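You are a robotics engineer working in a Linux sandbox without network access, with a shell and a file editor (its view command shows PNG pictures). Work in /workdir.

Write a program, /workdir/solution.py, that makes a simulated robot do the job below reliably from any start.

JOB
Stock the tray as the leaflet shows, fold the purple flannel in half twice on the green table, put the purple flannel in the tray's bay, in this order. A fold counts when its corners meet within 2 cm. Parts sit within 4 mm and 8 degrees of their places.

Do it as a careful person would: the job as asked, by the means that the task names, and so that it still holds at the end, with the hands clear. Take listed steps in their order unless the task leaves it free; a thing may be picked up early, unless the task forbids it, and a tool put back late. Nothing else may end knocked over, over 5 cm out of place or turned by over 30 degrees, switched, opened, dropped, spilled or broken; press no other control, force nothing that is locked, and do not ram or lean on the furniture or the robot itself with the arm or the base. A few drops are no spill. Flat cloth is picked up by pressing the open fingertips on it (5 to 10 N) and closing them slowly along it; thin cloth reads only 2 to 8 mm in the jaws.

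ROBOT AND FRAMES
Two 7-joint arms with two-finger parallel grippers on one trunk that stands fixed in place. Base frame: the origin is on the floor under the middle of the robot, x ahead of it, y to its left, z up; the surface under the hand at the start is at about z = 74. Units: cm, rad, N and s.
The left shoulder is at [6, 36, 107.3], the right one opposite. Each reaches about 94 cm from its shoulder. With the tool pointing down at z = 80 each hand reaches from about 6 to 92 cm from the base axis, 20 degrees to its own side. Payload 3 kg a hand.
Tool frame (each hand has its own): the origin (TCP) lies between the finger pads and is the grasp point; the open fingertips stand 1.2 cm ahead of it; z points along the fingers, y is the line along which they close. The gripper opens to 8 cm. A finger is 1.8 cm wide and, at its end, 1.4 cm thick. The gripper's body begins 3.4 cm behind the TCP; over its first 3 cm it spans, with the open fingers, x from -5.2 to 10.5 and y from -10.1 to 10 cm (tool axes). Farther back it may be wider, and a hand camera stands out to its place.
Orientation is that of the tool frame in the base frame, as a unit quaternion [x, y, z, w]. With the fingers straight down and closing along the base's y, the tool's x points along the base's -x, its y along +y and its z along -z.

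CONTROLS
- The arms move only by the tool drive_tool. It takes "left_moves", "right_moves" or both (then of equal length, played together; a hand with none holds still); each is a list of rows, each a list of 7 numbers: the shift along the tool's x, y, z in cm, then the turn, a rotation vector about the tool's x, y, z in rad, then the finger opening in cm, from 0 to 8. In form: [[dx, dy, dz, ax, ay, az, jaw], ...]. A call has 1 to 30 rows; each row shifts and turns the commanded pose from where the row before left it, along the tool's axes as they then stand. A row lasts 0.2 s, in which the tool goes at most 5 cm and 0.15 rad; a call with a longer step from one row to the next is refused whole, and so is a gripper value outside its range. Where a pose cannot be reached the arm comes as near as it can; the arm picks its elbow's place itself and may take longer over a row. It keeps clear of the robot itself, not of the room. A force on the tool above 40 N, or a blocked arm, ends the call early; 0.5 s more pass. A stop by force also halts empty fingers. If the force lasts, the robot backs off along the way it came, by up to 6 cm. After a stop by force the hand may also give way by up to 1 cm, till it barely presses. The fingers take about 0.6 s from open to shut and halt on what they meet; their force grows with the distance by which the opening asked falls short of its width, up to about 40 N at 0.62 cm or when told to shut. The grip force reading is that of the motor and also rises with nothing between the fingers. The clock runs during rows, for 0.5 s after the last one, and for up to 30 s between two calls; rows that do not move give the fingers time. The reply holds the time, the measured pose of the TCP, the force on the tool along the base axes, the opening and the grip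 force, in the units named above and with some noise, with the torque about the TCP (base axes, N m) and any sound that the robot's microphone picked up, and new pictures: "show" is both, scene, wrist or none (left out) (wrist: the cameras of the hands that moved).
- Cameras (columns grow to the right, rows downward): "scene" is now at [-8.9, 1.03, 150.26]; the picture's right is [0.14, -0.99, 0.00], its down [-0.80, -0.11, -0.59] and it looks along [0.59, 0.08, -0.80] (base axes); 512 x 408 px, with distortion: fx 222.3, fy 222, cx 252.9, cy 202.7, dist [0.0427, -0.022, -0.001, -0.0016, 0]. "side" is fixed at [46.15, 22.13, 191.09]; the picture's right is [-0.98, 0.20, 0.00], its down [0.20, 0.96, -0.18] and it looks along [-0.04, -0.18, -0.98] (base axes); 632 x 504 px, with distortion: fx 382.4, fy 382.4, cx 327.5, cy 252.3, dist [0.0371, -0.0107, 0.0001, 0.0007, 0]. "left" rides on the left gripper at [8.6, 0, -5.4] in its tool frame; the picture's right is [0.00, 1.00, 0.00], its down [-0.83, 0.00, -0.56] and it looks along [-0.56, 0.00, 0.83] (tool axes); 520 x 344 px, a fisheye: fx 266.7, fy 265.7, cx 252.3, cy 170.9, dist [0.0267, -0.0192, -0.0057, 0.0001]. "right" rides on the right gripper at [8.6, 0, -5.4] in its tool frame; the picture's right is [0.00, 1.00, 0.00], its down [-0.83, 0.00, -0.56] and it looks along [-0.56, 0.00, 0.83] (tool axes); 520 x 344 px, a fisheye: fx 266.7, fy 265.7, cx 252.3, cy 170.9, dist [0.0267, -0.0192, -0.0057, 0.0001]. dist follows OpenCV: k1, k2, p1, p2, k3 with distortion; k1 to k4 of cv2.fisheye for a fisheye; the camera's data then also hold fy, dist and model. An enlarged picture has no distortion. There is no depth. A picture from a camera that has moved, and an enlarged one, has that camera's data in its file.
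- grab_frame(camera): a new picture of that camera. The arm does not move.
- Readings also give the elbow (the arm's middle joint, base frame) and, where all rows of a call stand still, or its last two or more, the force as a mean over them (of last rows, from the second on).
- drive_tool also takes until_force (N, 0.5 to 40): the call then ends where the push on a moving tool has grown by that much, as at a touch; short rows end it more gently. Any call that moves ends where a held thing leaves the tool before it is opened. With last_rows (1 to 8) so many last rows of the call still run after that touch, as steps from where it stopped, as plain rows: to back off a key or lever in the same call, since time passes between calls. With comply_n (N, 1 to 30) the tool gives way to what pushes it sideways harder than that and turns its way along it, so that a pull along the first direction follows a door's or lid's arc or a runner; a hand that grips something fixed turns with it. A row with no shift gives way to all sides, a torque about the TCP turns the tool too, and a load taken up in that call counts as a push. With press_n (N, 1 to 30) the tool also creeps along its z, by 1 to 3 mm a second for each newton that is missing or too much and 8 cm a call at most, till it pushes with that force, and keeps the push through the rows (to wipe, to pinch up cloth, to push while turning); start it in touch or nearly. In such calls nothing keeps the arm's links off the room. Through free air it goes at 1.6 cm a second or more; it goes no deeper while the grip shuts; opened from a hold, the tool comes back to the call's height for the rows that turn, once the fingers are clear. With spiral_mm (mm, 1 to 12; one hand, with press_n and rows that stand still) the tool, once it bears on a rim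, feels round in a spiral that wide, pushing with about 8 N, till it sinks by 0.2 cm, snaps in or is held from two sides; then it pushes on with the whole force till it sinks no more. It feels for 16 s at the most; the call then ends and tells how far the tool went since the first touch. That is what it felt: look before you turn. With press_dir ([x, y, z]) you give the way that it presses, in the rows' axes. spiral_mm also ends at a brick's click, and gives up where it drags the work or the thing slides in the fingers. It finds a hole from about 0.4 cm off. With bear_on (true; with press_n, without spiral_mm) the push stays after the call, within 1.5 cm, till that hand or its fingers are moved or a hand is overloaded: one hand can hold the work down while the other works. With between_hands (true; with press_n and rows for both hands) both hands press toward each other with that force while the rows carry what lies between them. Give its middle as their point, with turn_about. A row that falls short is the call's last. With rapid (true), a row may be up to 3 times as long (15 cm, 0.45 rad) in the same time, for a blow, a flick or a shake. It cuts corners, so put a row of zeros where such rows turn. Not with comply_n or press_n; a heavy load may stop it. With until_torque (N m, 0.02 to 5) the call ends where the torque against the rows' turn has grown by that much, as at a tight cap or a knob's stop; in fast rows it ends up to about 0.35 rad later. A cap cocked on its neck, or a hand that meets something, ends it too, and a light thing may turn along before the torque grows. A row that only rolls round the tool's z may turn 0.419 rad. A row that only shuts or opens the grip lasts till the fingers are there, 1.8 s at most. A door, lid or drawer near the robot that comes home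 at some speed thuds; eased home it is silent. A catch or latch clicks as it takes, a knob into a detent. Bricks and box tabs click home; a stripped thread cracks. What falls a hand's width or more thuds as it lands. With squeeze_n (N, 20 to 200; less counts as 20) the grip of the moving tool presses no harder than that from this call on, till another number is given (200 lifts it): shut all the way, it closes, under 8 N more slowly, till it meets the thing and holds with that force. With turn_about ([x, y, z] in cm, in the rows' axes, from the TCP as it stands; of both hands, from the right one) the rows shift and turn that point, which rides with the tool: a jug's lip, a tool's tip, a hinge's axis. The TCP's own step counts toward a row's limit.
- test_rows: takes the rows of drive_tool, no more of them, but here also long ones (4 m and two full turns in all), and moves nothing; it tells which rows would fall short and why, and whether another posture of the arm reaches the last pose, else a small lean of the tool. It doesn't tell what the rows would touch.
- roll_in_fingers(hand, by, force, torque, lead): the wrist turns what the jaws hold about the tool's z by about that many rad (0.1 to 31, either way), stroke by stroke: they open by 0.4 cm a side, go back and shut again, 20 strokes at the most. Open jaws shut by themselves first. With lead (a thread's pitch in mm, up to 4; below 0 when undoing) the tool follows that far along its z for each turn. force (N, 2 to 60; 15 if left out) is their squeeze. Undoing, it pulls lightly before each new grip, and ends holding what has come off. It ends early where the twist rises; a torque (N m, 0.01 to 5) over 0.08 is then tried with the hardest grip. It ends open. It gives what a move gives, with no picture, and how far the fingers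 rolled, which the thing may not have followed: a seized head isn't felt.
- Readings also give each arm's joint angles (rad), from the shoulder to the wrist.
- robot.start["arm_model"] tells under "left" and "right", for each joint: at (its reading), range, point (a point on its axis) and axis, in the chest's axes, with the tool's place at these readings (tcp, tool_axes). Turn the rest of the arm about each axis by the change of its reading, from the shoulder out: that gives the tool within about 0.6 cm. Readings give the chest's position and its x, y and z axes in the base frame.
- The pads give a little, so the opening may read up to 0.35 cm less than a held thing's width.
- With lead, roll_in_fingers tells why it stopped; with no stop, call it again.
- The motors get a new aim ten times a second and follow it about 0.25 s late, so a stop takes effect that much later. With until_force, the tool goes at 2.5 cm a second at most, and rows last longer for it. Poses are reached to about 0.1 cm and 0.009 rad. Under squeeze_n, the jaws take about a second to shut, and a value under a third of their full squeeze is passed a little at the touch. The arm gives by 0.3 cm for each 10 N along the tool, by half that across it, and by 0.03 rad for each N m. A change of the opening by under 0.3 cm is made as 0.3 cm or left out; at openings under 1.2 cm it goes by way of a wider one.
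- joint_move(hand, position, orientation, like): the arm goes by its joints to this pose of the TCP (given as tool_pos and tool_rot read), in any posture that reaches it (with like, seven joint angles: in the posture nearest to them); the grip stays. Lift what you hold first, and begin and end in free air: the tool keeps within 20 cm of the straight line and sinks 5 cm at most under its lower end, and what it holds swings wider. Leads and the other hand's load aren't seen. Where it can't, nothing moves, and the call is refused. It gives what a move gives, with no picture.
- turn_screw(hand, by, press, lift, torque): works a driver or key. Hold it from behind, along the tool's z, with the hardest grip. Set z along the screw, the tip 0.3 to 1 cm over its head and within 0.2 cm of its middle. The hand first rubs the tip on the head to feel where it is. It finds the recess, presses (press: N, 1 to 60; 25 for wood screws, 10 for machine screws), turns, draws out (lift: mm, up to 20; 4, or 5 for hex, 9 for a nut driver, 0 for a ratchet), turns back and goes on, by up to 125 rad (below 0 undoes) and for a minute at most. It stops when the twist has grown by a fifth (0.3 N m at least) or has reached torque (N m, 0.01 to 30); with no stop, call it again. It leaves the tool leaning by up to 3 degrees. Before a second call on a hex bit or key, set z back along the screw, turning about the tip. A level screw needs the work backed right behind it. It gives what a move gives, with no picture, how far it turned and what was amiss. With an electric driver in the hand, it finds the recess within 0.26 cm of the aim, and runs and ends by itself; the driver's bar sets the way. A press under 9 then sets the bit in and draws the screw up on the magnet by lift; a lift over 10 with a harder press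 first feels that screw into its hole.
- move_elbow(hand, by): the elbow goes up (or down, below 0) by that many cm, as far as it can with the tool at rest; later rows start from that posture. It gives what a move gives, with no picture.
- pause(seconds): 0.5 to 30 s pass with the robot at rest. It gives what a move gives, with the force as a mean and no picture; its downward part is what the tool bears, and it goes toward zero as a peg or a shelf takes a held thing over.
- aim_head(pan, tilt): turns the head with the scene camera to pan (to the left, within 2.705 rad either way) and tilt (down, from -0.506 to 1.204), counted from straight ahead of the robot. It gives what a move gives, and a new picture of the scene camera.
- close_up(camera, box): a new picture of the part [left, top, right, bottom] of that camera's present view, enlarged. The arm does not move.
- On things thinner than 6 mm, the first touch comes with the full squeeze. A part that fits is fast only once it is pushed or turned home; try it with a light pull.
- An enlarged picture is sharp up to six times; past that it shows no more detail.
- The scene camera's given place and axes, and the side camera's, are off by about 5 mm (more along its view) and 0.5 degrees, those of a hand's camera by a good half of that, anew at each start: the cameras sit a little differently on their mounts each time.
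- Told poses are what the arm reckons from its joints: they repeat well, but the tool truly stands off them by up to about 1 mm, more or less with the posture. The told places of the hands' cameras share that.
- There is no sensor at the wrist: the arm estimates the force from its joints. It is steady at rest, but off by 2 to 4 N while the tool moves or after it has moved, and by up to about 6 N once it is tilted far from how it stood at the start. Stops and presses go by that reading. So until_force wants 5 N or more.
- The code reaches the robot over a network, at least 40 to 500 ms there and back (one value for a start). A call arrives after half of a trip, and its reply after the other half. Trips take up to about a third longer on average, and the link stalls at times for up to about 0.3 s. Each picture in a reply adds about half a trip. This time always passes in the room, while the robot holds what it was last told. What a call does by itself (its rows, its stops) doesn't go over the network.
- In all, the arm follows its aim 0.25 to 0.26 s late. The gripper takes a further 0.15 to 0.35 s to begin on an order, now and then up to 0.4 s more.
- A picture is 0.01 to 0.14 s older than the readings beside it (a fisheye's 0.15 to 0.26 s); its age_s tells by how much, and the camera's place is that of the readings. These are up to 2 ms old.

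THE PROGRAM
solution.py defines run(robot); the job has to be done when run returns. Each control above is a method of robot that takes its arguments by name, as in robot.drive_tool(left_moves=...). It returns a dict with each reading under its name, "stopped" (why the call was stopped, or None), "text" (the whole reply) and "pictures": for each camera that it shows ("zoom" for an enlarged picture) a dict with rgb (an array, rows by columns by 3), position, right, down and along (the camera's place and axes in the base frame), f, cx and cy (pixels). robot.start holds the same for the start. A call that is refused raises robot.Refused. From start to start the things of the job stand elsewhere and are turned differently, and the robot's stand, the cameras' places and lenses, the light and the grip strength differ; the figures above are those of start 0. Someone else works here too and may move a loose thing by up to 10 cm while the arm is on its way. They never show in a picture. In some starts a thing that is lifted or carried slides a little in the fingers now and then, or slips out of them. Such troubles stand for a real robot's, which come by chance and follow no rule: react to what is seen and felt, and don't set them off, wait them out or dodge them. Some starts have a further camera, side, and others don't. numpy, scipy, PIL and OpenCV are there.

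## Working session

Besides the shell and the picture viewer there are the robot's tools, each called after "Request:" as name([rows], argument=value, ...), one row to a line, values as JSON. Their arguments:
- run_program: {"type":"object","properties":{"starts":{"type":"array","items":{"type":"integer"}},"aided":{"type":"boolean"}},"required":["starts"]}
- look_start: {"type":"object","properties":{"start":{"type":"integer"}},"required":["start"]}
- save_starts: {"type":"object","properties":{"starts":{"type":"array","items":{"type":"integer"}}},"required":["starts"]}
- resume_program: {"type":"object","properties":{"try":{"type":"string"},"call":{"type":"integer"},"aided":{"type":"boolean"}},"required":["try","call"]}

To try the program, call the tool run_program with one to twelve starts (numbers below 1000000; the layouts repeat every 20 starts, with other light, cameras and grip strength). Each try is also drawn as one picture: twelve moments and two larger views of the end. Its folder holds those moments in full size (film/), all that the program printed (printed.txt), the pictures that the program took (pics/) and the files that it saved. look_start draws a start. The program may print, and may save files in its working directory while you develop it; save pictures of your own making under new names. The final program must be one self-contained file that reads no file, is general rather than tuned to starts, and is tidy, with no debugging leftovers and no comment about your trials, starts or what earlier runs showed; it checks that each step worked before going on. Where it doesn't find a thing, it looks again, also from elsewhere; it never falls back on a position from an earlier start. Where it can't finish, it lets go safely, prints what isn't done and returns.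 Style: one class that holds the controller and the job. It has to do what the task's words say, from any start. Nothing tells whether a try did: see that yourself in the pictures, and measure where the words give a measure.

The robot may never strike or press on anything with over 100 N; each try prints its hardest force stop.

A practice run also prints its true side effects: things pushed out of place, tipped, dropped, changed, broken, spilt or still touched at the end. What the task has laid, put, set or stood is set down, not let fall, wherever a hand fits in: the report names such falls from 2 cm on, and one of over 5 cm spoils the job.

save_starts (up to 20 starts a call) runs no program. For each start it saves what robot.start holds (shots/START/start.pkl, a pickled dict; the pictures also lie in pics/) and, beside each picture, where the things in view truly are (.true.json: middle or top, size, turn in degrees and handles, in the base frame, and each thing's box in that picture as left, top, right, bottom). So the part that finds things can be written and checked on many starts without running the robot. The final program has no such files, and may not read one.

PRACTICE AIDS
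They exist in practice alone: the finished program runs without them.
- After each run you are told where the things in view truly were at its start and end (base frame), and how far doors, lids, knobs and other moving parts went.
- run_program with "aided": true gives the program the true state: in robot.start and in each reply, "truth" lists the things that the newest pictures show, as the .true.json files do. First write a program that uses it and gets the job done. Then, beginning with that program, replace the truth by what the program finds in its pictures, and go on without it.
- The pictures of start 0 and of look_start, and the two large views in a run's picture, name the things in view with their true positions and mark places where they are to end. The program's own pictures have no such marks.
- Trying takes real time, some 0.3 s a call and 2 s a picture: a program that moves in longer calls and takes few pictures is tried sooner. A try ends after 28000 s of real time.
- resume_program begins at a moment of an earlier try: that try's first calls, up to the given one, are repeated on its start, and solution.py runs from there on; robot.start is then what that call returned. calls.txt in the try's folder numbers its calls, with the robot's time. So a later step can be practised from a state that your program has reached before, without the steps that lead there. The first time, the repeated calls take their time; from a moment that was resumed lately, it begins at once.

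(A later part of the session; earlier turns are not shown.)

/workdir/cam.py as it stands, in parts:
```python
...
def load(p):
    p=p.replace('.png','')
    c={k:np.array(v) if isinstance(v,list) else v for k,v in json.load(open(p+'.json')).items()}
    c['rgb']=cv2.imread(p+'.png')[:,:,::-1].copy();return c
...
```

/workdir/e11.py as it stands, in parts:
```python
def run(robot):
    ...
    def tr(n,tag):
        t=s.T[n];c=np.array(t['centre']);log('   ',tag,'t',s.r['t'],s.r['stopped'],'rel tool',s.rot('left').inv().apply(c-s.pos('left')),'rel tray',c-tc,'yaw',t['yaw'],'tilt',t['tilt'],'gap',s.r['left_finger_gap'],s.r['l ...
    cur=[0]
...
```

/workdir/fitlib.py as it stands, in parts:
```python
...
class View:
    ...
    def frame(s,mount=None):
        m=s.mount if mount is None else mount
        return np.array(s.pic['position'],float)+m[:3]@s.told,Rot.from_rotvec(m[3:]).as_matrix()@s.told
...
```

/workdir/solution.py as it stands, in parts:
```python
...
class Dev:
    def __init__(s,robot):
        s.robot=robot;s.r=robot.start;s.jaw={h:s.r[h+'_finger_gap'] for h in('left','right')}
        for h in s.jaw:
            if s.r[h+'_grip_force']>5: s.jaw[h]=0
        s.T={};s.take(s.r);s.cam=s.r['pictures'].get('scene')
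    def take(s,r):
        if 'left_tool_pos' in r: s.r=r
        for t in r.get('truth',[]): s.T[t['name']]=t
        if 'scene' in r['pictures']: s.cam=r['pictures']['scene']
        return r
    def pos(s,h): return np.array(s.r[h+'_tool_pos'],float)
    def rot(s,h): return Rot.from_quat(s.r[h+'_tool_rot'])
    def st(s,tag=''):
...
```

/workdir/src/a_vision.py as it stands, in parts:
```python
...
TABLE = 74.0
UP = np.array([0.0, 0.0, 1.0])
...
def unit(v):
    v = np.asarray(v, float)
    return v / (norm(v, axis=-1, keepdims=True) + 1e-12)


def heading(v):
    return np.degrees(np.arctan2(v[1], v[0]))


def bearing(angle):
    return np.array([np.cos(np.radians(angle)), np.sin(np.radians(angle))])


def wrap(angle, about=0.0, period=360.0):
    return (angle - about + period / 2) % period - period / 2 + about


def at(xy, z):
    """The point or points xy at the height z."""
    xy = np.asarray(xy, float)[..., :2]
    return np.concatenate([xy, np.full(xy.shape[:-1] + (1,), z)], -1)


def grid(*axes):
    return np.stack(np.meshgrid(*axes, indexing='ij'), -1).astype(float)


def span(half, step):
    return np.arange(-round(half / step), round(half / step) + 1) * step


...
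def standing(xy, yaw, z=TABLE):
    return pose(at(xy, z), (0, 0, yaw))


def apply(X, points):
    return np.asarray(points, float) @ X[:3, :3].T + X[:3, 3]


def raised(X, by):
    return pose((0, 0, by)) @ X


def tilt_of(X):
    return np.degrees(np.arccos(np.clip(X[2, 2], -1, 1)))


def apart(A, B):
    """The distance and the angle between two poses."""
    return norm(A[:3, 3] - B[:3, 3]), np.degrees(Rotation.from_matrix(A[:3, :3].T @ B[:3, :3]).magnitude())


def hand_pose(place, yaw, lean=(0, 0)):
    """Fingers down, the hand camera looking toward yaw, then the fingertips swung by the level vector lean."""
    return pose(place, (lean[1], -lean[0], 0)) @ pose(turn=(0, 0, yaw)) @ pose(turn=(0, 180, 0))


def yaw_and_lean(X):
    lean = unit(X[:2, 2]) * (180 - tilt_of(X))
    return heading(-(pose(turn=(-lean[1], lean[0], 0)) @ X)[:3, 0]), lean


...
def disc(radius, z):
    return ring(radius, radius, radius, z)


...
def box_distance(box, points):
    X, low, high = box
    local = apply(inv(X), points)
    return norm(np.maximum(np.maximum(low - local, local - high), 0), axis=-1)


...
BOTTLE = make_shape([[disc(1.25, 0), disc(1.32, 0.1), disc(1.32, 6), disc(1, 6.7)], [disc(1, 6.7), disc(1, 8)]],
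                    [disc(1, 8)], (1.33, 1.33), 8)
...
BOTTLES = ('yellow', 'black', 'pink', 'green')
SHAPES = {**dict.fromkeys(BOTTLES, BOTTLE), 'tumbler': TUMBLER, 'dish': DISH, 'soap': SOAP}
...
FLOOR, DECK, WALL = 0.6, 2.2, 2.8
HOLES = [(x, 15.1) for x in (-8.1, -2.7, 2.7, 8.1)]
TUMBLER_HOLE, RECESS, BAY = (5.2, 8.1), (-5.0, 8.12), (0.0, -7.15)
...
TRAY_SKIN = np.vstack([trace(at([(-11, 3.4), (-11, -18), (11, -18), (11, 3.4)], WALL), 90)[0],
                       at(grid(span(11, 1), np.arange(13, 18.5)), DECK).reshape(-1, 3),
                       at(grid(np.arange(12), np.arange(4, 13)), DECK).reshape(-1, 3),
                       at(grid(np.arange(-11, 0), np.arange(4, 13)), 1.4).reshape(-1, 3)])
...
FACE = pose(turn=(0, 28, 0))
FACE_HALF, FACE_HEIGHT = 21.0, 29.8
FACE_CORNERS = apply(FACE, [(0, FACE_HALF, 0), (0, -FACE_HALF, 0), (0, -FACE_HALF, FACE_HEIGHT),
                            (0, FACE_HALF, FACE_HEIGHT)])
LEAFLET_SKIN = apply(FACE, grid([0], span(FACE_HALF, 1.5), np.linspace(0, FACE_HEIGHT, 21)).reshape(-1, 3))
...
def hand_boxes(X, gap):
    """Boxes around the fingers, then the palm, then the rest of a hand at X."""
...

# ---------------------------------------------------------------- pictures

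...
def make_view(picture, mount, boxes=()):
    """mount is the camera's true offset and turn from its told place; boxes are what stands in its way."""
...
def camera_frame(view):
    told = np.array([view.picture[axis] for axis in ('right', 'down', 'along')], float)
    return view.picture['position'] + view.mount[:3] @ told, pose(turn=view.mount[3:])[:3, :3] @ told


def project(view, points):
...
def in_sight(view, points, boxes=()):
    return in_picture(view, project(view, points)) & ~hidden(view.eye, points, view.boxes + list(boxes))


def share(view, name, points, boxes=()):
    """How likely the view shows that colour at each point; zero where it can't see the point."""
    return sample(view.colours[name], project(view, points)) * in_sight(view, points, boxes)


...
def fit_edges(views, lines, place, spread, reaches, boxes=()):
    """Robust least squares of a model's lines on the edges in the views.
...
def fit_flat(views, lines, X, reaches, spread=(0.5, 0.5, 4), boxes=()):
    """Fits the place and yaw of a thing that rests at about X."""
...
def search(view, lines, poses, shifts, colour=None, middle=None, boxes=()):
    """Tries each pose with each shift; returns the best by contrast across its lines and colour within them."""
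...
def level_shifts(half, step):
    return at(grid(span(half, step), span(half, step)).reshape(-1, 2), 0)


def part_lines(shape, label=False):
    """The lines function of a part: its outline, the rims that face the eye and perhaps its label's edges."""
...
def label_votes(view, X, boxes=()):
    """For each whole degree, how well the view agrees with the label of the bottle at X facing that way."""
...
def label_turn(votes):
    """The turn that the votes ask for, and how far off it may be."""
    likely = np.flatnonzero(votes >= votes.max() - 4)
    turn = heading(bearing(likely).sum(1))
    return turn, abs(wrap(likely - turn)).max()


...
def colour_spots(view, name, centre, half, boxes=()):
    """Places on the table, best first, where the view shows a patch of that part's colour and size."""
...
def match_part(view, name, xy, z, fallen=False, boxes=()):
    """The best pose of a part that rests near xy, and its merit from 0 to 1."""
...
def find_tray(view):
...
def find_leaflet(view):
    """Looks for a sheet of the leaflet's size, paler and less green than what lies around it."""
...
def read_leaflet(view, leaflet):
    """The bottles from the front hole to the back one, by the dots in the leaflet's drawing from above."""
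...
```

```bash
cd /workdir && cat > src/b_plan.py <<'E'


# ---------------------------------------------------------------- the robot's reach and grasps

SHOULDERS = {'left': np.array([6, 36, 107.3]), 'right': np.array([6, -36, 107.3])}
MID_ROLL = {'left': -45, 'right': 45}
PARKED = {'left': hand_pose((35, 65, 112), 0), 'right': hand_pose((35, -65, 112), 0)}
OVER_PARTS = TABLE + 10
HOVER = pose((0, 0, -7.5))


def wrist_roll(hand, X):
    """The hand's yaw, counted from the direction of the arm, within the last joint's range."""
    return wrap(yaw_and_lean(X)[0] - heading(X[:3, 3] - SHOULDERS[hand]), MID_ROLL[hand])


def reach_margin(hand, X):
    """How far the pose, and the way up from it, lie within the arm's reach; below zero if they don't."""
    arm = X[:3, 3] - 20.7 * X[:3, 2] - SHOULDERS[hand]
    wrist = arm - 8.8 * unit(np.cross(X[:3, 2], np.cross(UP, arm)) * -1)
    return min(norm((*wrist[:2], max(wrist[2], 0))) - 22, 70.3 - norm(wrist),
               (150 - abs(wrist_roll(hand, X) - MID_ROLL[hand])) / 5)


def corners_of(boxes):
    return np.vstack([apply(X, list(itertools.product(*zip(low, high)))) for X, low, high in boxes])


def route(hand, start, end, height):
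    """Poses from start to end: up to the height, round the shoulder with the wrist in its range, and down."""
    shoulder = SHOULDERS[hand][:2]
    ends = [np.array([norm(X[:2, 3] - shoulder), heading(X[:2, 3] - shoulder), max(X[2, 3], height),
                      wrist_roll(hand, X), *yaw_and_lean(X)[1]]) for X in (start, end)]
    count = int(max(apart(start, end)[0] / 4.2, abs(ends[1][1] + ends[1][3] - ends[0][1] - ends[0][3]) / 8)) + 2
    return [hand_pose(at(shoulder + radius * bearing(azimuth), z), azimuth + roll, lean)
            for radius, azimuth, z, roll, *lean in np.linspace(*ends, count)] + [end]


def grasp_family(point, yaws, width, opening, pitches, final=False):
    """Grasps as poses of the tool in the part's frame. Only final ones may take the part to its place."""
    return [SimpleNamespace(width=width, opening=opening, pitch=pitch, final=final and pitch == 0,
                            pose=hand_pose(point, yaw, pitch * bearing(yaw)) @ pose((0, 0, -0.4 * (pitch > 60))))
            for yaw in yaws for pitch in pitches]


PITCHES = (0, -22, 22, 35, 75)
GRASPS = {
    **dict.fromkeys(BOTTLES, grasp_family((0, 0, 5.3), range(0, 360, 10), 2.62, 4.2, PITCHES, True)),
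    'tumbler': grasp_family((0, 0, 6.5), range(0, 360, 15), 5.2, 7.0, PITCHES, True),
    'dish': (grasp_family((-3.57, 0, 2.15), (90, -90), 0.25, 2.2, (0,), True)
             + grasp_family((3.57, 0, 2.15), (90, -90), 0.25, 2.2, (0,), True)
             + grasp_family((-3.57, 0, 2.3), (90, -90), 0.25, 2.2, (-22, 22))
             + grasp_family((3.57, 0, 2.3), (90, -90), 0.25, 2.2, (-22, 22))
             + grasp_family((0, 0, 1.8), (0, 180), 4.95, 6.6, PITCHES[:4])),
    'soap': (grasp_family((0, 0, 2.5), (0, 180), 3.52, 5.2, (0,), True)
             + grasp_family((0, 0, 1.8), (0, 180), 3.52, 5.2, PITCHES[:4])
             + grasp_family((0, 0, 1.8), (90, -90), 5.52, 7.2, PITCHES)),
}
E
cat > src/c_job.py <<'E'


# ---------------------------------------------------------------- the controller and the job

class WelcomeTrayJob:
    """Moves both arms, keeps track of what the cameras have shown, and does the job step by step."""

    def __init__(self, robot):
        self.robot = robot
        self.reading = robot.start
        self.jaw = {hand: self.gap(hand) for hand in SHOULDERS}
        self.mounts = {camera: np.zeros(6) for camera in ('scene', 'left', 'right')}
        self.scene = self.tray = self.leaflet = self.order = None
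        self.parts = {}
        self.votes = {}
        self.stocked = set()
        self.spare_spots = []

    # ------------------------------------------------------------ moving

    def tool(self, hand):
        X = pose(self.reading[hand + '_tool_pos'])
        X[:3, :3] = Rotation.from_quat(self.reading[hand + '_tool_rot']).as_matrix()
        return X

    def gap(self, hand):
        return self.reading[hand + '_finger_gap']

    def rows(self, paths, step, turn=8.2):
        """Rows for paths given as {hand: [(pose, opening), ...]}, all of one length and played together."""
        now = {hand: self.tool(hand) for hand in paths}
        rows = {hand: [] for hand in paths}
        for stage in zip(*paths.values()):
            ways = [apart(now[hand], X) for hand, (X, _) in zip(paths, stage)]
            count = int(max(max(far / step, angle / turn) for far, angle in ways)) + 1
            for hand, (X, opening) in zip(paths, stage):
                shift = now[hand][:3, :3].T @ (X[:3, 3] - now[hand][:3, 3]) / count
                spin = Rotation.from_matrix(now[hand][:3, :3].T @ X[:3, :3]).as_rotvec() / count
                rows[hand] += [[*Rotation.from_rotvec(-i * spin).apply(shift), *spin, opening] for i in range(count)]
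                now[hand] = X
        return {hand: np.array(rows[hand]).tolist() for hand in rows}

    def drive(self, paths, step=4.5, rest=1, **options):
        """Plays the paths; tells whether all hands got to their ends without a stop."""
        rows = self.rows(paths, step)
        for hand, path in paths.items():
            self.jaw[hand] = float(path[-1][1])
            rows[hand] += [[0.0] * 6 + [self.jaw[hand]]] * rest
        for first in range(0, len(rows[hand]), 30):
            self.reading = self.robot.drive_tool(
                **{hand + '_moves': rows[hand][first:first + 30] for hand in rows}, **options)
            if self.reading['stopped']:
                if 'as was asked' not in self.reading['stopped']: log('  STOP', self.reading['stopped'][:110])  #DBG
                return False
        misses = [apart(self.tool(hand), path[-1][0]) for hand, path in paths.items()]
        if not all(far < 0.7 and angle < 4 for far, angle in misses): log('  SHORT', np.array(misses), [p[-1][0][:3, 3] for p in paths.values()])  #DBG
        return all(far < 0.7 and angle < 4 for far, angle in misses)

    def move(self, hand, poses, opening=None, **options):
        opening = self.jaw[hand] if opening is None else opening
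        return self.drive({hand: [(X, opening) for X in poses]}, **options)

    def grip(self, hand, opening):
        self.jaw[hand] = opening
        self.reading = self.robot.drive_tool(**{hand + '_moves': [[0.0] * 6 + [opening]] * 2})

    def reaches(self, hand, poses):
        rows = self.rows({hand: [(X, self.jaw[hand]) for X in poses]}, 100, 60)[hand]
        try:
            return 'short' not in self.robot.test_rows(**{hand + '_moves': rows[:30]})['text']
        except self.robot.Refused:
            return True

    def way_to(self, hand, end, load=None):
        """A route on which the hand, with its load (points in the tool's frame), passes over all the things."""
        start = self.tool(hand)
        body = corners_of(hand_boxes(np.eye(4), 8))
        body = body if load is None else np.vstack([body, load])
        height = OVER_PARTS - min((body @ X[2, :3]).min() for X in route(hand, start, end, 0))
        for extra in (0, 5, 10, 15, 20):
            poses = route(hand, start, end, height + extra)
            if self.leaflet is None or min(box_distance(box, apply(self.leaflet, LEAFLET_SKIN)).min()
                                           for X in poses[:-1] for box in hand_boxes(X, 8)[-3:]) > 1:
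                break
        return poses

    def travel(self, hand, end, opening=None, load=None):
        poses = self.way_to(hand, end, load)
        opening = self.jaw[hand] if opening is None else opening
        if self.drive({hand: [(poses[0], self.jaw[hand])] + [(X, opening) for X in poses[1:]]}, rest=2):
            return True
        if self.reading['stopped']:
            return False
        self.untangle(hand, poses[-2])
        return self.move(hand, [end], opening, rest=2)

    def untangle(self, hand, X):
        """Goes by the joints to a pose in free air that the rows didn't reach, with the elbow up."""
        azimuth = np.radians(heading(X[:3, 3] - SHOULDERS[hand]))
        like = [-azimuth, 0.3, 0, 2, 0, 1.4, np.radians(wrist_roll(hand, X))]
        log('  untangle', hand, self.reading[hand + '_joint angles'], np.round(like, 2))  #DBG
        try:
            self.reading = self.robot.joint_move(hand=hand, position=X[:3, 3].tolist(), like=list(map(float, like)),
                                                 orientation=Rotation.from_matrix(X[:3, :3]).as_quat().tolist())
        except self.robot.Refused:
            pass

    def park(self, *hands):
        for hand in hands or SHOULDERS:
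            if apart(self.tool(hand), PARKED[hand])[0] > 2:
                self.travel(hand, PARKED[hand], 8)

    # ------------------------------------------------------------ looking

    def view_of(self, camera, picture):
        boxes = [box for hand in SHOULDERS
                 for box in hand_boxes(self.tool(hand), self.gap(hand))[:7 if hand == camera else None]]
        if self.leaflet is not None:
            boxes.append((self.leaflet @ FACE, (-1.5, -FACE_HALF - 2, -2), (6, FACE_HALF + 2, FACE_HEIGHT + 1.5)))
        return make_view(picture, self.mounts[camera], boxes)

    def look(self, camera):
        reply = self.robot.grab_frame(camera=camera)
        note(self, reply)  #DBG
        return self.view_of(camera, reply['pictures'][camera])

    def look_closer(self, camera, view, points):
        """An enlarged picture of the part of the camera's present view that holds the points."""
        pixels = project(view, points)
        size = np.array(view.rgb.shape[1::-1])
        half = np.clip((np.ptp(pixels, axis=0) / size).max() / 2, 0.09, 0.5) * size
        centre = np.clip((pixels.min(0) + pixels.max(0)) / 2, half, size - half)
        reply = self.robot.close_up(camera=camera, box=[int(edge) for edge in (*(centre - half), *(centre + half))])
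        return self.view_of(camera, reply['pictures']['zoom'])

    def viewpoint(self, target, yaw, distance, pitch=0):
        """The pose from which a hand's camera looks at the target from that distance."""
        X = hand_pose((0, 0, 0), yaw, pitch * bearing(yaw))
        return pose(target - apply(X, np.array([8.6, 0, -5.4]) + distance * np.array([-0.56, 0, 0.83]))) @ X

    def obstacles(self, but=None):
        points = [apply(self.tray, TRAY_SKIN), apply(self.leaflet, LEAFLET_SKIN)]
        return np.vstack(points + [apply(X, SHAPES[name].skin) for name, X in self.parts.items() if name != but])

    def part_boxes(self, but=None):
        return [(X, SHAPES[name].low, SHAPES[name].high) for name, X in self.parts.items()
                if name != but and (name, but) != ('dish', 'soap')]

    def ground(self, name, xy):
        """The height of what a part with its middle over xy rests on."""
        x, y, _ = apply(inv(self.tray), at(xy, 0))
        if abs(x) > 11 or abs(y) > 18:
            return TABLE
        if name == 'soap' and 'dish' in self.parts and norm(xy[:2] - self.parts['dish'][:2, 3]) < 1.5:
            return self.parts['dish'][2, 3] + 0.5
        sockets = HOLES if name in BOTTLES else [TUMBLER_HOLE] if name == 'tumbler' else [RECESS]
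        if y < 3 or norm(np.array(sockets) - (x, y), axis=1).min() < 0.6:
            return TABLE + FLOOR
        return TABLE + (1.4 if x < 0 and y < 12.4 else DECK)

    def survey(self):
        """Finds the tray, the leaflet and the parts with the head's camera, turning it until they show."""
        self.park()
        for pan, tilt in ((0.1, 0.88), (0.35, 0.8), (-0.2, 0.8), (0.1, 0.65)):
            self.reading = self.robot.aim_head(pan=pan, tilt=tilt)
            self.scene = self.look('scene')
            tray = find_tray(self.scene)
            if self.order is None:
                self.leaflet = None
                self.scene = self.view_of('scene', self.scene.picture)
                leaflet = find_leaflet(self.scene)
                if leaflet is not None:
                    rim = apply(leaflet, FACE_CORNERS * (1, 1.1, 1.05))
                    self.order = read_leaflet(self.look_closer('scene', self.scene, rim), leaflet)
                    self.leaflet = leaflet
                    self.scene = self.view_of('scene', self.scene.picture)
            if tray is not None and self.order is not None:
                if self.tray is None or apart(tray, self.tray)[0] > 1:
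                    self.tray = tray
                return
        raise LookupError('the tray or the leaflet was not found')

    def survey_parts(self):
        """Looks over the whole table in enlarged pictures for the parts that aren't in their places yet."""
        self.survey()
        centres = [self.tray[:3, 3] + (-8, y, 0) for y in (27, -5, -37)]
        views = [self.look_closer('scene', self.scene, centre + grid((-19, 16), (-19, 19), [0]).reshape(-1, 3))
                 for centre in centres]
        for name in set(SHAPES) - self.stocked:
            found = [self.match(view, name, xy) for view, centre in zip(views, centres)
                     for xy in colour_spots(view, name, centre, (34, 28)) if self.on_table(xy)]
            merit, X = max(found, key=lambda match: match[0], default=(0, None))
            self.parts.pop(name, None)
            self.votes.pop(name, None)
            if merit > 0.5:
                self.parts[name] = X
                log('survey', name, '%.2f' % merit, err(name, X))  #DBG
        around = np.vstack([disc(radius, TABLE) for radius in (1.5, 4)])
        spots = apply(self.tray, at(grid((-19, -10, 0), np.arange(-37, 38, 9.0)).reshape(-1, 2), 0))
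        self.spare_spots = [spot for spot in spots if share(self.scene, 'table', around + at(spot, 0)).mean() > 0.8]

    def on_table(self, xy):
        """Whether the table or the tray shows on nearly all sides of the place."""
        around = at(xy, 0) + np.stack([disc(radius, TABLE) for radius in (2.5, 4, 5.5, 7)])
        ground = sum(share(self.scene, colour, around) for colour in ('table', 'wood', 'flannel'))
        return (ground.max(0) > 0.5).mean() > 0.55

    def match(self, view, name, xy):
        """The merit and the pose of the part if it stands or lies near xy."""
        boxes = self.part_boxes(name) if view.picture.get('model') == 'fisheye' else ()
        z = self.ground(name, xy)
        best = match_part(view, name, xy, z, False, boxes)
        if best[0] < 0.78 and name != 'dish':
            merit, X = match_part(view, name, xy, z, True, boxes)
            if merit > best[0] + (0.15 if name == 'soap' else 0.05):
                return merit, X
        return best

    def sight(self, name, view):
        """Finds the part in a hand's view, where it was or else nearby, and notes its pose."""
        shape, before = SHAPES[name], self.parts.get(name)
        near = view.eye if before is None else apply(before, shape.middle)
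        merit, X = (0, None) if before is None else self.match(view, name, near[:2])
        if merit < 0.72:
            for xy in colour_spots(view, name, near, (24, 24)):
                merit, X = max((merit, X), self.match(view, name, xy), key=lambda match: match[0])
        if merit < 0.55:
            log('  not seen', name, '%.2f' % merit); dump(self, view, name, X)  #DBG
            return False
        if before is None or norm(apply(X, shape.middle) - near) > 1:
            self.votes.pop(name, None)
        if tilt_of(X) < 20 and name in BOTTLES:
            X = self.turn_by_label(name, view, standing(X[:2, 3], 0, X[2, 3]))
        elif tilt_of(X) < 20 and before is not None:
            turn = heading(before[:, 0]) - heading(X[:, 0])
            X = X @ pose(turn=(0, 0, turn if shape.round else 180 * round(turn / 180)))
        self.parts[name] = X
        log('  sight', name, '%.2f' % merit, err(name, X)); dump(self, view, name, X)  #DBG
        return True

    def turn_by_label(self, name, view, X):
        boxes = self.part_boxes(name)
        self.votes[name] = self.votes.get(name, 0) + label_votes(view, X, boxes)
        turn, doubt = label_turn(self.votes[name])
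        X = X @ pose(turn=(0, 0, turn))
        if doubt < 12:
            X = fit_flat([view], part_lines(BOTTLE, True), X, (4, 3, 2), (0.2, 0.2, 5), boxes)[0]
        return X

    def sight_neighbours(self, name, view):
        """Sharpens the places of the parts that stand close to the given one."""
        for other, X in list(self.parts.items()):
            if (other != name and other not in self.stocked and tilt_of(X) < 20
                    and apart(X, self.parts[name])[0] < 12
                    and in_sight(view, apply(X, SHAPES[other].skin), self.part_boxes(other)).mean() > 0.6):
                merit, found = self.match(view, other, X[:2, 3])
                if merit > 0.72 and tilt_of(found) < 20:
                    self.parts[other] = found

    def sight_tray(self, view, boxes=()):
        """Fits the tray anew in a hand's view; the parts in it go along."""
        boxes = self.part_boxes() + list(boxes)
        X, support = fit_flat([view], tray_lines, self.tray, (7, 4, 3, 2), (0.3, 0.3, 1), boxes)
        if support < 0.55:
            poses = [self.tray @ pose(turn=(0, 0, turn)) for turn in span(20, 2)]
            X = search(view, tray_lines, poses, level_shifts(11, 0.4), boxes=boxes)[1]
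            X, support = fit_flat([view], tray_lines, X, (7, 4, 3, 2), boxes=boxes)
        log('  tray %.2f' % support, err('tray', X)); dump(self, view, 'tray', X)  #DBG
        if support < 0.55:
            return False
        for name in self.stocked:
            self.parts[name] = X @ inv(self.tray) @ self.parts[name]
        self.tray = X
        return True

    def calibrate(self, camera, views, free_tray):
        """Fits how the camera truly sits on its mount, from views of the tray."""
        mount, tray = self.mounts[camera], self.tray
        before = mount.copy()

        def place(x):
            mount[:] = before + x[:6]
            return tray @ pose(at(x[6:], 0), (0, 0, x[8])) if free_tray else tray

        spread = ([0.5] * 6 if camera == 'scene' else [0.3] * 6) + [1, 1, 2] * free_tray
        x, support = fit_edges(views, tray_lines, place, spread, (9, 6, 4, 3, 2, 2), self.part_boxes())
        self.tray = place(x if support > 0.55 else 0 * x)
        for view in views:
            view.eye = camera_frame(view)[0]
        log('calibrate', camera, mount, '%.2f' % support, err('tray', self.tray))  #DBG
        return support > 0.55

    def calibrate_hand(self, hand, target, stations):
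        """Views the tray from the stations (yaw, distance, pitch) that the hand can get to."""
        views = []
        for station in stations:
            X = self.viewpoint(apply(self.tray, target), *station)
            if self.strain(hand, X, 8, self.obstacles(), 2) < np.inf and self.travel(hand, X, 8):
                views.append(self.look(hand))
                if hand == 'left' and len(views) == 1:
                    self.tray = search(views[0], tray_lines, [self.tray @ pose(turn=(0, 0, turn))
                                                              for turn in span(3, 1)], level_shifts(3, 0.2))[1]
        return len(views) > 1 and self.calibrate(hand, views, hand == 'left')

    # ------------------------------------------------------------ stocking the tray

    def strain(self, hand, X, opening, obstacles, least=0.2):
        """A cost for bringing the hand to X along its fingers: infinite if it doesn't fit or can't reach."""
        reach = min(reach_margin(hand, X), reach_margin(hand, X @ HOVER))
        boxes = hand_boxes(X, opening)
        if reach < 0 or corners_of(boxes)[:, 2].min() < TABLE + 0.1:
            return np.inf
        near = obstacles[norm(obstacles - X[:3, 3], axis=1) < 28]
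        near = np.vstack([near + back * X[:3, 2] for back in (0, 2.5, 5, 7.5)] + [[(0, 0, 0)]])
        room = np.array([box_distance(box, near).min() for box in boxes])
        if room.min() < least:
            return np.inf
        return 1 / room[:6].min() + 0.3 / room[6:].min() + 1 / (reach + 1)

    def goal(self, name):
        """Where the leaflet wants the part; the bottles' labels face the tray's front."""
        if name in BOTTLES:
            return self.tray @ standing(HOLES[self.order.index(name)], 180, FLOOR)
        if name == 'tumbler':
            return self.tray @ standing(TUMBLER_HOLE, 0, FLOOR)
        return self.tray @ standing(RECESS, 0, FLOOR + 0.5 * (name == 'soap'))

    def release_pose(self, name, turn):
        """The part's pose when the jaws open. The hand leans away from the bottles to get the soap low enough."""
        if name == 'soap':
            return self.goal(name) @ pose((0, -0.1, 0.85), (10, 0, 0)) @ pose(turn=(0, 0, turn))
        return self.goal(name) @ pose(turn=(0, 0, turn))

    def plan(self, name):
        """A grasp that takes the part to its place or, failing that, to a spot where it can be gripped anew."""
        X, obstacles = self.parts[name], self.obstacles(name)
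        picks = []
        for grasp in GRASPS[name]:
            if tilt_of(X @ grasp.pose) > 140 and (name != 'soap' or abs((X @ grasp.pose)[2, 1]) < 0.2):
                cost = self.strain('left', X @ grasp.pose, grasp.opening, obstacles) + abs(grasp.pitch) / 60
                cost += 20 * abs((X @ grasp.pose)[2, 1]) + abs(wrist_roll('left', X @ grasp.pose) + 20) / 400
                if cost < np.inf:
                    picks.append((cost, grasp))
        picks.sort(key=lambda pick: pick[0])
        options = []
        turns = range(0, 360, 30) if name == 'tumbler' else (0,) if name in BOTTLES else (0, 180)
        for cost, grasp in [pick for pick in picks if pick[1].final][:4 if name == 'tumbler' else None]:
            for turn in turns:
                end = self.release_pose(name, turn) @ grasp.pose
                yaw = yaw_and_lean(inv(self.tray) @ end)[0]
                off = abs(abs(yaw) - 35) if name in BOTTLES else abs(yaw) if name == 'tumbler' else 0
                if off < 70:
                    cost_there = self.strain('left', end, grasp.width + 1, obstacles) + off / 50
                    options.append(SimpleNamespace(cost=cost + cost_there, grasp=grasp, turn=turn, spot=None))
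        best = min(options, key=lambda option: option.cost, default=None)
        if best is not None and best.cost < np.inf:
            return best
        for cost, grasp in picks[:8]:
            spot = self.spare_pose(name, grasp.pose, grasp.width)
            if spot is not None:
                return SimpleNamespace(cost=cost, grasp=grasp, turn=None, spot=spot)
        return None

    def spare_pose(self, name, grasp, width):
        """A free spot, the bay first, where the part can be stood up from that grasp."""
        obstacles, options = self.obstacles(name), []
        for i, spot in enumerate([apply(self.tray, at(BAY, FLOOR))] + self.spare_spots):
            if norm(obstacles[:, :2] - spot[:2], axis=1).min() > 7:
                for yaw in range(0, 360, 30):
                    X = standing(spot, yaw, spot[2])
                    way = heading(spot - SHOULDERS['left'])
                    cost = self.strain('left', X @ grasp, width + 1.5, obstacles, 0.5) + (i > 0)
                    options.append((cost + abs(wrap(yaw_and_lean(X @ grasp)[0] - way)) / 90, X))
        cost, X = min(options, key=lambda option: option[0], default=(np.inf, None))
        return X if cost < np.inf else None

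    def search_for(self, name):
        """Looks for a missing part with the head, then with the left hand from above the table."""
        self.survey_parts()
        for x, y in itertools.product((-16, 4), (28, 6, -16, -38)):
            if name in self.parts:
                return True
            target = self.tray[:3, 3] + (x, y, 0)
            X = self.viewpoint(target, heading(target - SHOULDERS['left']), 32, -15)
            if self.strain('left', X, 8, self.obstacles(), 2) < np.inf and self.travel('left', X, 8):
                self.sight(name, self.look('left'))
        return name in self.parts

    def approach(self, name):
        """Hovers over the part and looks until its pose holds still; returns the plan for it."""
        for _ in range(8):
            if name not in self.parts and not self.search_for(name):
                return None
            if name in BOTTLES and name not in self.votes and tilt_of(self.parts[name]) < 20:
                place = self.parts[name][:3, 3]
                self.parts[name] = standing(place, heading(SHOULDERS['left'] - place), place[2])
            before, plan = self.parts[name], self.plan(name)
            if plan is None:
                log('  no plan')  #DBG
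                target = apply(before, SHAPES[name].middle)
                self.travel('left', self.viewpoint(target, heading(target - SHOULDERS['left']), 26, -22), 8)
            else:
                log('  plan', 'cost %.1f pitch %d' % (plan.cost, plan.grasp.pitch), 'yaw %.0f' % yaw_and_lean(before @ plan.grasp.pose)[0], 'spot' if plan.spot is not None else 'place yaw %.0f' % yaw_and_lean(self.release_pose(name, plan.turn) @ plan.grasp.pose)[0])  #DBG
                self.travel('left', before @ plan.grasp.pose @ HOVER, plan.grasp.opening)
            view = self.look('left')
            if not self.sight(name, view):
                del self.parts[name]
                continue
            self.sight_neighbours(name, view)
            if plan is not None:
                X = self.parts[name] @ plan.grasp.pose
                far, angle = apart(self.tool('left'), X @ HOVER)
                sure = name not in self.votes or plan.spot is not None or label_turn(self.votes[name])[1] < 12
                if (far < 1.5 and angle < 15 and sure
                        and self.strain('left', X, plan.grasp.opening, self.obstacles(name)) < np.inf):
                    return plan
        return None

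    def holds(self, grasp):
        return abs(self.gap('left') - grasp.width) < min(0.4, 0.65 * grasp.width)

    def pick(self, name, grasp):
        """Lowers the open hand round the part, sees that it is still there, and shuts the jaws."""
        X = self.parts[name] @ grasp.pose
        self.move('left', [X @ pose((0, 0, -5.5))], rest=0)
        if self.move('left', [X], step=1, until_force=9):
            merit = self.in_hand(name, self.look('left'), inv(grasp.pose))[0]
            if merit > 0.45:
                self.grip('left', 0)
                log('  grip', self.gap('left'), self.reading['left_grip_force'])  #DBG
                if self.holds(grasp):
                    return True
                self.grip('left', grasp.opening)
        self.move('left', [X @ HOVER])
        return False

    def in_hand(self, name, view, held):
        """How the part sits between the fingers, as a pose in the tool's frame, and the merit of that find."""
        shape, tool = SHAPES[name], self.tool('left')
        lines = part_lines(shape, name in self.votes)
        poses = [tool @ pose(turn=(0, pitch, 0)) @ held for pitch in span(20, 4)]
        shifts = grid(span(0.75, 0.15), [0], np.arange(-0.6, 2, 0.15)).reshape(-1, 3) @ tool[:3, :3].T
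        merit, X = search(view, lines, poses, shifts, name, shape.middle)
        fits = []
        for start in (held, inv(tool) @ X):
            def place(x):
                return tool @ pose(x[:3], x[3:]) @ start

            x, support = fit_edges([view], lines, place, (0.2, 0.1, 0.3, 0.3, 2, 4 if shape.round else 0.5), (6, 4, 3, 2))
            fits.append((support, inv(tool) @ place(x)))
        support, found = fits[fits[1][0] > fits[0][0] + 0.08]
        log('  held %.2f %.2f %.2f' % (merit, fits[0][0], fits[1][0]), 'dev', dev(found, held), err(name, tool @ found)); dump(self, view, name, tool @ found)  #DBG
        return (merit + support) / 2, found

    def set_down(self, name, plan):
        """Carries the part over and lowers it until it bears; tells whether it got down to its seat."""
        shape, grasp = SHAPES[name], plan.grasp
        held = inv(grasp.pose)
        del self.parts[name]

        def seat():
            return self.release_pose(name, plan.turn) if plan.spot is None else plan.spot

        depth = 0 if plan.spot is not None or name == 'soap' else 0.8 if name == 'dish' else DECK - FLOOR
        self.travel('left', raised(seat(), depth + 3) @ inv(held), load=apply(held, shape.skin))
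        for nudge in ((0, 0), (0, 0), (0.13, 0), (-0.13, 0), (0, 0.13), (0, -0.13), (0.26, 0), (-0.26, 0), (0, 0)):
            if not self.holds(grasp):
                log('  LOST', self.gap('left'))  #DBG
                return False
            if nudge == (0, 0):
                view = self.look('left')
                merit, found = self.in_hand(name, view, held)
                held = found if merit > 0.5 else held
                if plan.spot is None:
                    self.sight_tray(view, [(self.tool('left') @ held, shape.low, shape.high)])
            X = seat() @ inv(held)
            X = pose(X[:3, :3] @ at(nudge, 0) * (1, 1, 0)) @ X
            self.move('left', [raised(X, depth + 0.7)], step=2)
            self.move('left', [raised(X, 0 if name == 'soap' and plan.spot is None else -0.35)], step=0.25, until_force=6)
            above = self.tool('left')[2, 3] - X[2, 3]
            log('  down', nudge, 'above %.2f' % above, self.reading['left_ft_force'])  #DBG
            if above < 0.4 or depth == 0:
                self.parts[name] = seat()
                return self.holds(grasp)
            self.move('left', [raised(self.tool('left'), 0.8)], step=1, rest=2)
        return False

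    def let_go(self, width):
        self.grip('left', min(width + 1.1, 8))
        self.move('left', [self.tool('left') @ HOVER], step=2.5, rest=2)

    def in_place(self, name):
        """Whether the part, as last seen, sits where the leaflet wants it."""
        offset = inv(self.goal(name)) @ self.parts[name]
        turn = 0 if name == 'tumbler' else wrap(heading(offset[:, 0]), 0, 360 if name in BOTTLES else 180)
        log('  check', offset[:3, 3], 'turn %.1f' % turn)  #DBG
        return norm(offset[:3, 3]) < 0.35 and abs(turn) < 6 and tilt_of(offset) < 6

    def stock_part(self, name):
        """One try at bringing the part to its place, or at least nearer to it."""
        plan = self.approach(name)
        if plan is None or not self.pick(name, plan.grasp):
            return False
        if not self.set_down(name, plan) and self.holds(plan.grasp):
            plan.spot = self.spare_pose(name, plan.grasp.pose, plan.grasp.width)
            if plan.spot is not None:
                self.parts[name] = self.tool('left') @ inv(plan.grasp.pose)
                self.set_down(name, plan)
        self.let_go(plan.grasp.width)
        self.votes.pop(name, None)
        view = self.look('left')
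        if name in self.parts and plan.spot is None:
            self.sight_tray(view)
        if not self.sight(name, view):
            self.parts.pop(name, None)
            return False
        return self.in_place(name)

    def stock_tray(self):
        self.survey()
        stations = ((-55, 22, 0), (0, 30, -15), (0, 18, 0), (55, 22, 0))
        if not self.calibrate_hand('left', (0, 11, DECK), stations):
            self.survey()
            self.calibrate_hand('left', (-3, 6, DECK), stations)
        self.park()
        self.scene = self.look('scene')
        self.calibrate('scene', [self.look_closer('scene', self.scene, apply(self.tray, TRAY_SKIN * 1.3))], False)
        self.survey_parts()
        for step in (self.order, ['tumbler'], ['dish'], ['soap']):
            for name in list(step) * 6:
                if name not in self.stocked:
                    log(name, 't', self.reading['t'])  #DBG
                    if self.stock_part(name):
                        self.stocked.add(name)
            if not self.stocked.issuperset(step):
                print('Not in its place in the tray:', ', '.join(sorted(set(step) - self.stocked)))
E
cat > src/d_cloth.py <<'E'
E
cat > src/e_main.py <<'E'

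    def do(self):
        self.stock_tray()
        self.park()
        self.look('scene'); final(self)  #DBG


def run(robot):
    WelcomeTrayJob(robot).do()
E
cat > src/z_debug.py <<'E'


import pickle, os
np.set_printoptions(precision=2, suppress=True, linewidth=200)
LOG = open('log.txt', 'w'); TRUTH = {}; COUNT = [0]
NM = {'yellow': 'little yellow bottle', 'black': 'little black bottle', 'pink': 'little pink bottle', 'green': 'little green bottle', 'tumbler': 'blue tumbler', 'dish': 'soap dish', 'soap': 'guest soap', 'tray': 'welcome tray', 'cloth': 'purple flannel'}
def log(*a): print(*a, file=LOG, flush=True)
def note(job, reply):
    for t in reply.get('truth', []): TRUTH[t['name']] = t
def err(name, X):
    t = TRUTH.get(NM[name])
    if t is None or X is None: return '' if X is None else 'at %s' % X[:3, 3]
    m = apply(X, (0, 0, 1.4) if name == 'tray' else SHAPES[name].middle)
    a = heading(X[:, 0]) - t['yaw'] + (90 if name in BOTTLES else -90)
    return 'E%s y%.0f t%.0f/%d' % (m - t['centre'], 0 if name == 'tumbler' else wrap(a, 0, 360 if name in BOTTLES else 180), tilt_of(X), t['tilt'])
def dev(A, B):
    D = A @ inv(B); return '%s%s' % (D[:3, 3], np.degrees(Rotation.from_matrix(D[:3, :3]).as_rotvec()).round(0))
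def dump(job, view, name, X, **more):
    COUNT[0] += 1; pic = dict(view.picture); pic['rgb'] = cv2.imencode('.png', view.rgb)[1]
    log('      #%d' % COUNT[0]) if False else None
    pickle.dump(dict(picture=pic, mount=view.mount.copy(), boxes=view.boxes, name=name, X=X, parts=dict(job.parts), tray=job.tray, tool={h: job.tool(h) for h in SHOULDERS}, truth=dict(TRUTH), line=LOG.tell(), **more), open('d%03d.pkl' % COUNT[0], 'wb'))
def final(job):
    tr = TRUTH.get('welcome tray')
    if tr is None: return
    X = standing(tr['centre'], tr['yaw'] + 90)
    for n in SHAPES:
        t = TRUTH[NM[n]]; g = X @ inv(job.tray) @ job.goal(n)
        log('FINAL', n, apply(inv(g), t['centre']) - SHAPES[n].middle, 'yaw', t['yaw'] - tr['yaw'], 'tilt', t['tilt'])
E
cat > build.py <<'E'
import sys,re,glob
final='final' in sys.argv; main=[a for a in sys.argv[1:] if a.endswith('.py')]
F=['src/a_vision.py','src/a2_cloth.py','src/b_plan.py','src/c_job.py','src/d_cloth.py',main[0] if main else 'src/e_main.py']+([] if final else ['src/z_debug.py'])
import os
s=''.join(open(f).read() for f in F if os.path.exists(f))
if final: s=''.join(l for l in s.splitlines(True) if '#DBG' not in l)
open('solution.py','w').write(s);compile(s,'solution.py','exec');print(len(s.splitlines()),'lines')
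E
python3 build.py
python3 - <<'E'
import os;os.chdir('/tmp');exec(open('/workdir/solution.py').read())
for r in (24,28,31,60,78,80):
  print(r,[round(reach_margin('left',hand_pose((6+r,36,79.3),0,(l,0))),1) for l in(0,-22,22,35,75)])
print(yaw_and_lean(hand_pose((0,0,0),130,(10,-20))))
E
tail -3 runs/017_start20/log.txt >/dev/null; python3 -c "
import pickle
s=pickle.load(open('/workdir/shots/0/start.pkl','rb'));print(s['left_joint angles'],s['left_tool_pos'],s['right_joint angles'])"
```

```text
1155 lines
24 [np.float64(10.8), np.float64(17.9), np.float64(2.4), np.float64(-2.7), np.float64(-15.7)]
28 [np.float64(14.8), np.float64(21.0), np.float64(6.4), np.float64(1.3), np.float64(-11.7)]
31 [np.float64(17.8), np.float64(21.0), np.float64(9.4), np.float64(4.3), np.float64(-8.7)]
60 [np.float64(1.1), np.float64(-6.6), np.float64(9.6), np.float64(14.6), np.float64(20.3)]
78 [np.float64(-16.8), np.float64(-24.4), np.float64(-8.3), np.float64(-3.3), np.float64(8.4)]
80 [np.float64(-18.8), np.float64(-26.4), np.float64(-10.3), np.float64(-5.3), np.float64(6.4)]
(np.float64(130.0), array([ 10., -20.]))
[0.218, 0.087, 0.145, 2.166, -0.017, 0.888, 0.372] [57.28, 16.69, 99.59] [0.016, -0.143, 0.061, 2.19, 0.01, 1.094, 0.072]
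```

Request:
run_program(starts=[20,25], aided=true)

```text
start 20: the program crashed; ended at 47 s after 29 calls; force stops 0; side effects: none; picture: runs/019_start20/film.png
truly, at the start (base frame, cm): little green bottle middle [38.7, 25.9, 78.0], turned 131.0 degrees; little pink bottle middle [53.0, -13.8, 78.0], turned 29.0 degrees; little black bottle middle [50.1, 39.7, 78.0], turned -39.0 degrees; little yellow bottle middle [46.9, -9.5, 78.0], turned 63.0 degrees; blue tumbler middle [36.1, 17.1, 78.0], turned -81.0 degrees; soap dish middle [35.9, 4.8, 75.0], turned 129.0 degrees; guest soap middle [40.2, -19.8, 75.2], turned 29.0 degrees; purple flannel middle [51.2, -33.7, 75.5], its own corners [[45.9, -31.4, 74.3], [48.0, -47.5, 74.4], [53.7, -43.0, 75.0], [59.5, -22.6, 74.3]], 39% lying open; green table top [68.4, -10.0, 74.0], turned -90.0 degrees; tray's bay top [55.4, 9.9, 74.6], turned -90.0 degrees; welcome tray middle [55.4, 17.0, 75.4], turned -90.0 degrees; leaflet middle [77.8, 30.3, 87.3], turned -90.0 degrees
truly, at the end (base frame, cm): little green bottle middle [38.7, 25.9, 78.0], turned 131.0 degrees; little pink bottle middle [53.0, -13.8, 78.0], turned 29.0 degrees; little black bottle middle [50.1, 39.7, 78.0], turned -39.0 degrees; little yellow bottle middle [46.9, -9.5, 78.0], turned 63.0 degrees; blue tumbler middle [36.1, 17.1, 78.0], turned -81.0 degrees; soap dish middle [35.9, 4.8, 75.0], turned 129.0 degrees; guest soap middle [40.2, -19.8, 75.2], turned 29.0 degrees; purple flannel middle [51.2, -33.7, 75.5], its own corners [[45.9, -31.4, 74.3], [48.0, -47.5, 74.4], [53.7, -43.0, 75.0], [59.5, -22.6, 74.3]], 39% lying open; green table top [68.4, -10.0, 74.0], turned -90.0 degrees; tray's bay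 top [55.4, 9.9, 74.6], turned -90.0 degrees; welcome tray middle [55.4, 17.0, 75.4], turned -90.0 degrees
Traceback (most recent call last):
  File "solution.py", line 1127, in run
    WelcomeTrayJob(robot).do()
    ~~~~~~~~~~~~~~~~~~~~~~~~^^
  File "solution.py", line 1121, in do
    self.stock_tray()
    ~~~~~~~~~~~~~~~^^
  File "solution.py", line 1115, in stock_tray
    if self.stock_part(name):
       ~~~~~~~~~~~~~~~^^^^^^
  File "solution.py", line 1084, in stock_part
    if plan is None or not self.pick(name, plan.grasp):
                           ~~~~~~~~~^^^^^^^^^^^^^^^^^^
  File "solution.py", line 1009, in pick
    merit = self.in_hand(name, self.look('left'), inv(grasp.pose))[0]
            ~~~~~~~~~~~~^^^^^^^^^^^^^^^^^^^^^^^^^^^^^^^^^^^^^^^^^^
  File "solution.py", line 1033, in in_hand
    support, found = fits[fits[1][0] > fits[0][0] + 0.08]
                     ~~~~^^^^^^^^^^^^^^^^^^^^^^^^^^^^^^^^
TypeError: list indices must be integers or slices, not numpy.bool

start 25: the program crashed; ended at 52 s after 28 calls; force stops 0; side effects: none; picture: runs/019_start25/film.png
truly, at the start (base frame, cm): little green bottle middle [40.3, 41.5, 78.0], turned 28.0 degrees; little pink bottle middle [32.2, 32.5, 78.0], turned -89.0 degrees; little black bottle middle [35.1, 41.7, 78.0], turned -120.0 degrees; little yellow bottle middle [30.7, 25.0, 78.0], turned 122.0 degrees; blue tumbler middle [36.3, 16.6, 78.0], turned -85.0 degrees; soap dish middle [38.8, 29.1, 75.0], turned -165.0 degrees; guest soap middle [36.8, 3.5, 75.2], turned 164.0 degrees; purple flannel middle [47.6, -34.4, 75.7], its own corners [[44.0, -30.0, 74.3], [37.0, -44.0, 74.4], [46.4, -41.7, 75.0], [59.8, -29.4, 74.3]], 39% lying open; green table top [68.4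, -5.0, 74.0], turned -90.0 degrees; tray's bay top [55.4, 14.8, 74.6], turned -90.0 degrees; welcome tray middle [55.4, 22.0, 75.4], turned -90.0 degrees; leaflet middle [87.7, 11.8, 87.3], turned -106.0 degrees
truly, at the end (base frame, cm): little green bottle middle [40.3, 41.5, 78.0], turned 28.0 degrees; little pink bottle middle [32.2, 32.5, 78.0], turned -89.0 degrees; little black bottle middle [35.1, 41.7, 78.0], turned -120.0 degrees; little yellow bottle middle [30.7, 25.0, 78.0], turned 122.0 degrees; blue tumbler middle [36.3, 16.6, 78.0], turned -85.0 degrees; soap dish middle [38.8, 29.1, 75.0], turned -165.0 degrees; guest soap middle [36.8, 3.5, 75.2], turned 164.0 degrees; purple flannel middle [47.6, -34.4, 75.7], its own corners [[44.0, -30.0, 74.3], [37.0, -44.0, 74.4], [46.4, -41.7, 75.0], [59.8, -29.4, 74.3]], 39% lying open; green table top [68.4, -5.0, 74.0], turned -90.0 degrees; tray's bay top [55.4, 14.8, 74.6], turned -90.0 degrees; welcome tray middle [55.4, 22.0, 75.4], turned -90.0 degrees
Traceback (most recent call last):
  File "solution.py", line 1127, in run
    WelcomeTrayJob(robot).do()
    ~~~~~~~~~~~~~~~~~~~~~~~~^^
  File "solution.py", line 1121, in do
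    self.stock_tray()
    ~~~~~~~~~~~~~~~^^
  File "solution.py", line 1115, in stock_tray
    if self.stock_part(name):
       ~~~~~~~~~~~~~~~^^^^^^
  File "solution.py", line 1084, in stock_part
    if plan is None or not self.pick(name, plan.grasp):
                           ~~~~~~~~~^^^^^^^^^^^^^^^^^^
  File "solution.py", line 1009, in pick
    merit = self.in_hand(name, self.look('left'), inv(grasp.pose))[0]
            ~~~~~~~~~~~~^^^^^^^^^^^^^^^^^^^^^^^^^^^^^^^^^^^^^^^^^^
  File "solution.py", line 1033, in in_hand
    support, found = fits[fits[1][0] > fits[0][0] + 0.08]
                     ~~~~^^^^^^^^^^^^^^^^^^^^^^^^^^^^^^^^
TypeError: list indices must be integers or slices, not numpy.bool
```

```bash
cd /workdir && cut -c1-150 runs/019_start20/log.txt | head -90
```

```text
calibrate left [-0.08 -0.13 -0.03  0.16 -0.04  0.08] 0.95 E[0.08 0.11 0.  ] y0 t0/0
calibrate scene [ 0.27  0.01 -0.57 -0.   -0.06  0.06] 1.00 E[0.08 0.11 0.  ] y0 t0/0
survey soap 0.76 E[0.19 0.   0.  ] y2 t0/0
survey black 0.88 E[0.08 0.01 0.  ] y129 t0/0
survey pink 0.85 E[0.14 0.1  0.  ] y61 t0/0
survey green 0.94 E[ 0.02 -0.05  0.  ] y-41 t0/0
survey tumbler 0.94 E[0.06 0.07 0.  ] y0 t0/0
survey dish 0.71 E[ 0.16 -0.05  0.  ] y-6 t0/0
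survey yellow 0.92 E[0.18 0.03 0.  ] y28 t0/0
yellow t 28.1
  plan cost 0.9 pitch 22 yaw -38 spot
  sight yellow 0.84 E[ 0.19 -0.12  0.  ] y-10 t0/0
  plan cost 0.9 pitch 22 yaw -38 spot
  sight yellow 0.85 E[ 0.2  -0.13  0.  ] y-10 t0/0
```

```bash
cd /workdir && python3 - <<'E'
import re
def sub(f,a,b):
    s=open(f).read();assert s.count(a)==1,(f,a,s.count(a));open(f,'w').write(s.replace(a,b))
sub('src/b_plan.py',"np.cross(UP, arm)) * -1)","np.cross(UP, arm)))")
sub('src/c_job.py',"fits[fits[1][0] > fits[0][0] + 0.08]","fits[1] if fits[1][0] > fits[0][0] + 0.08 else fits[0]")
sub('src/c_job.py',"""        azimuth = np.radians(heading(X[:3, 3] - SHOULDERS[hand]))
        like = [-azimuth, 0.3, 0, 2, 0, 1.4, np.radians(wrist_roll(hand, X))]""","""        side = np.sign(SHOULDERS[hand][1])
        azimuth, roll = np.radians([heading(X[:3, 3] - SHOULDERS[hand]), wrist_roll(hand, X)])
        like = [-side * azimuth, 0.3, 0, 2, 0, 1.2, side * roll]""")
E
cat > ed.py <<'E'
def sub(f,a,b):
    f='/workdir/src/'+f;s=open(f).read();assert s.count(a)==1,(f,a[:60],s.count(a));open(f,'w').write(s.replace(a,b))
E
cat >> src/z_debug.py <<'E'
_run = run
def run(robot):
    import traceback
    try: _run(robot)
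    except Exception:
        log(traceback.format_exc()[-900:]); print('EXC')
E
python3 build.py
```

```text
1162 lines
```

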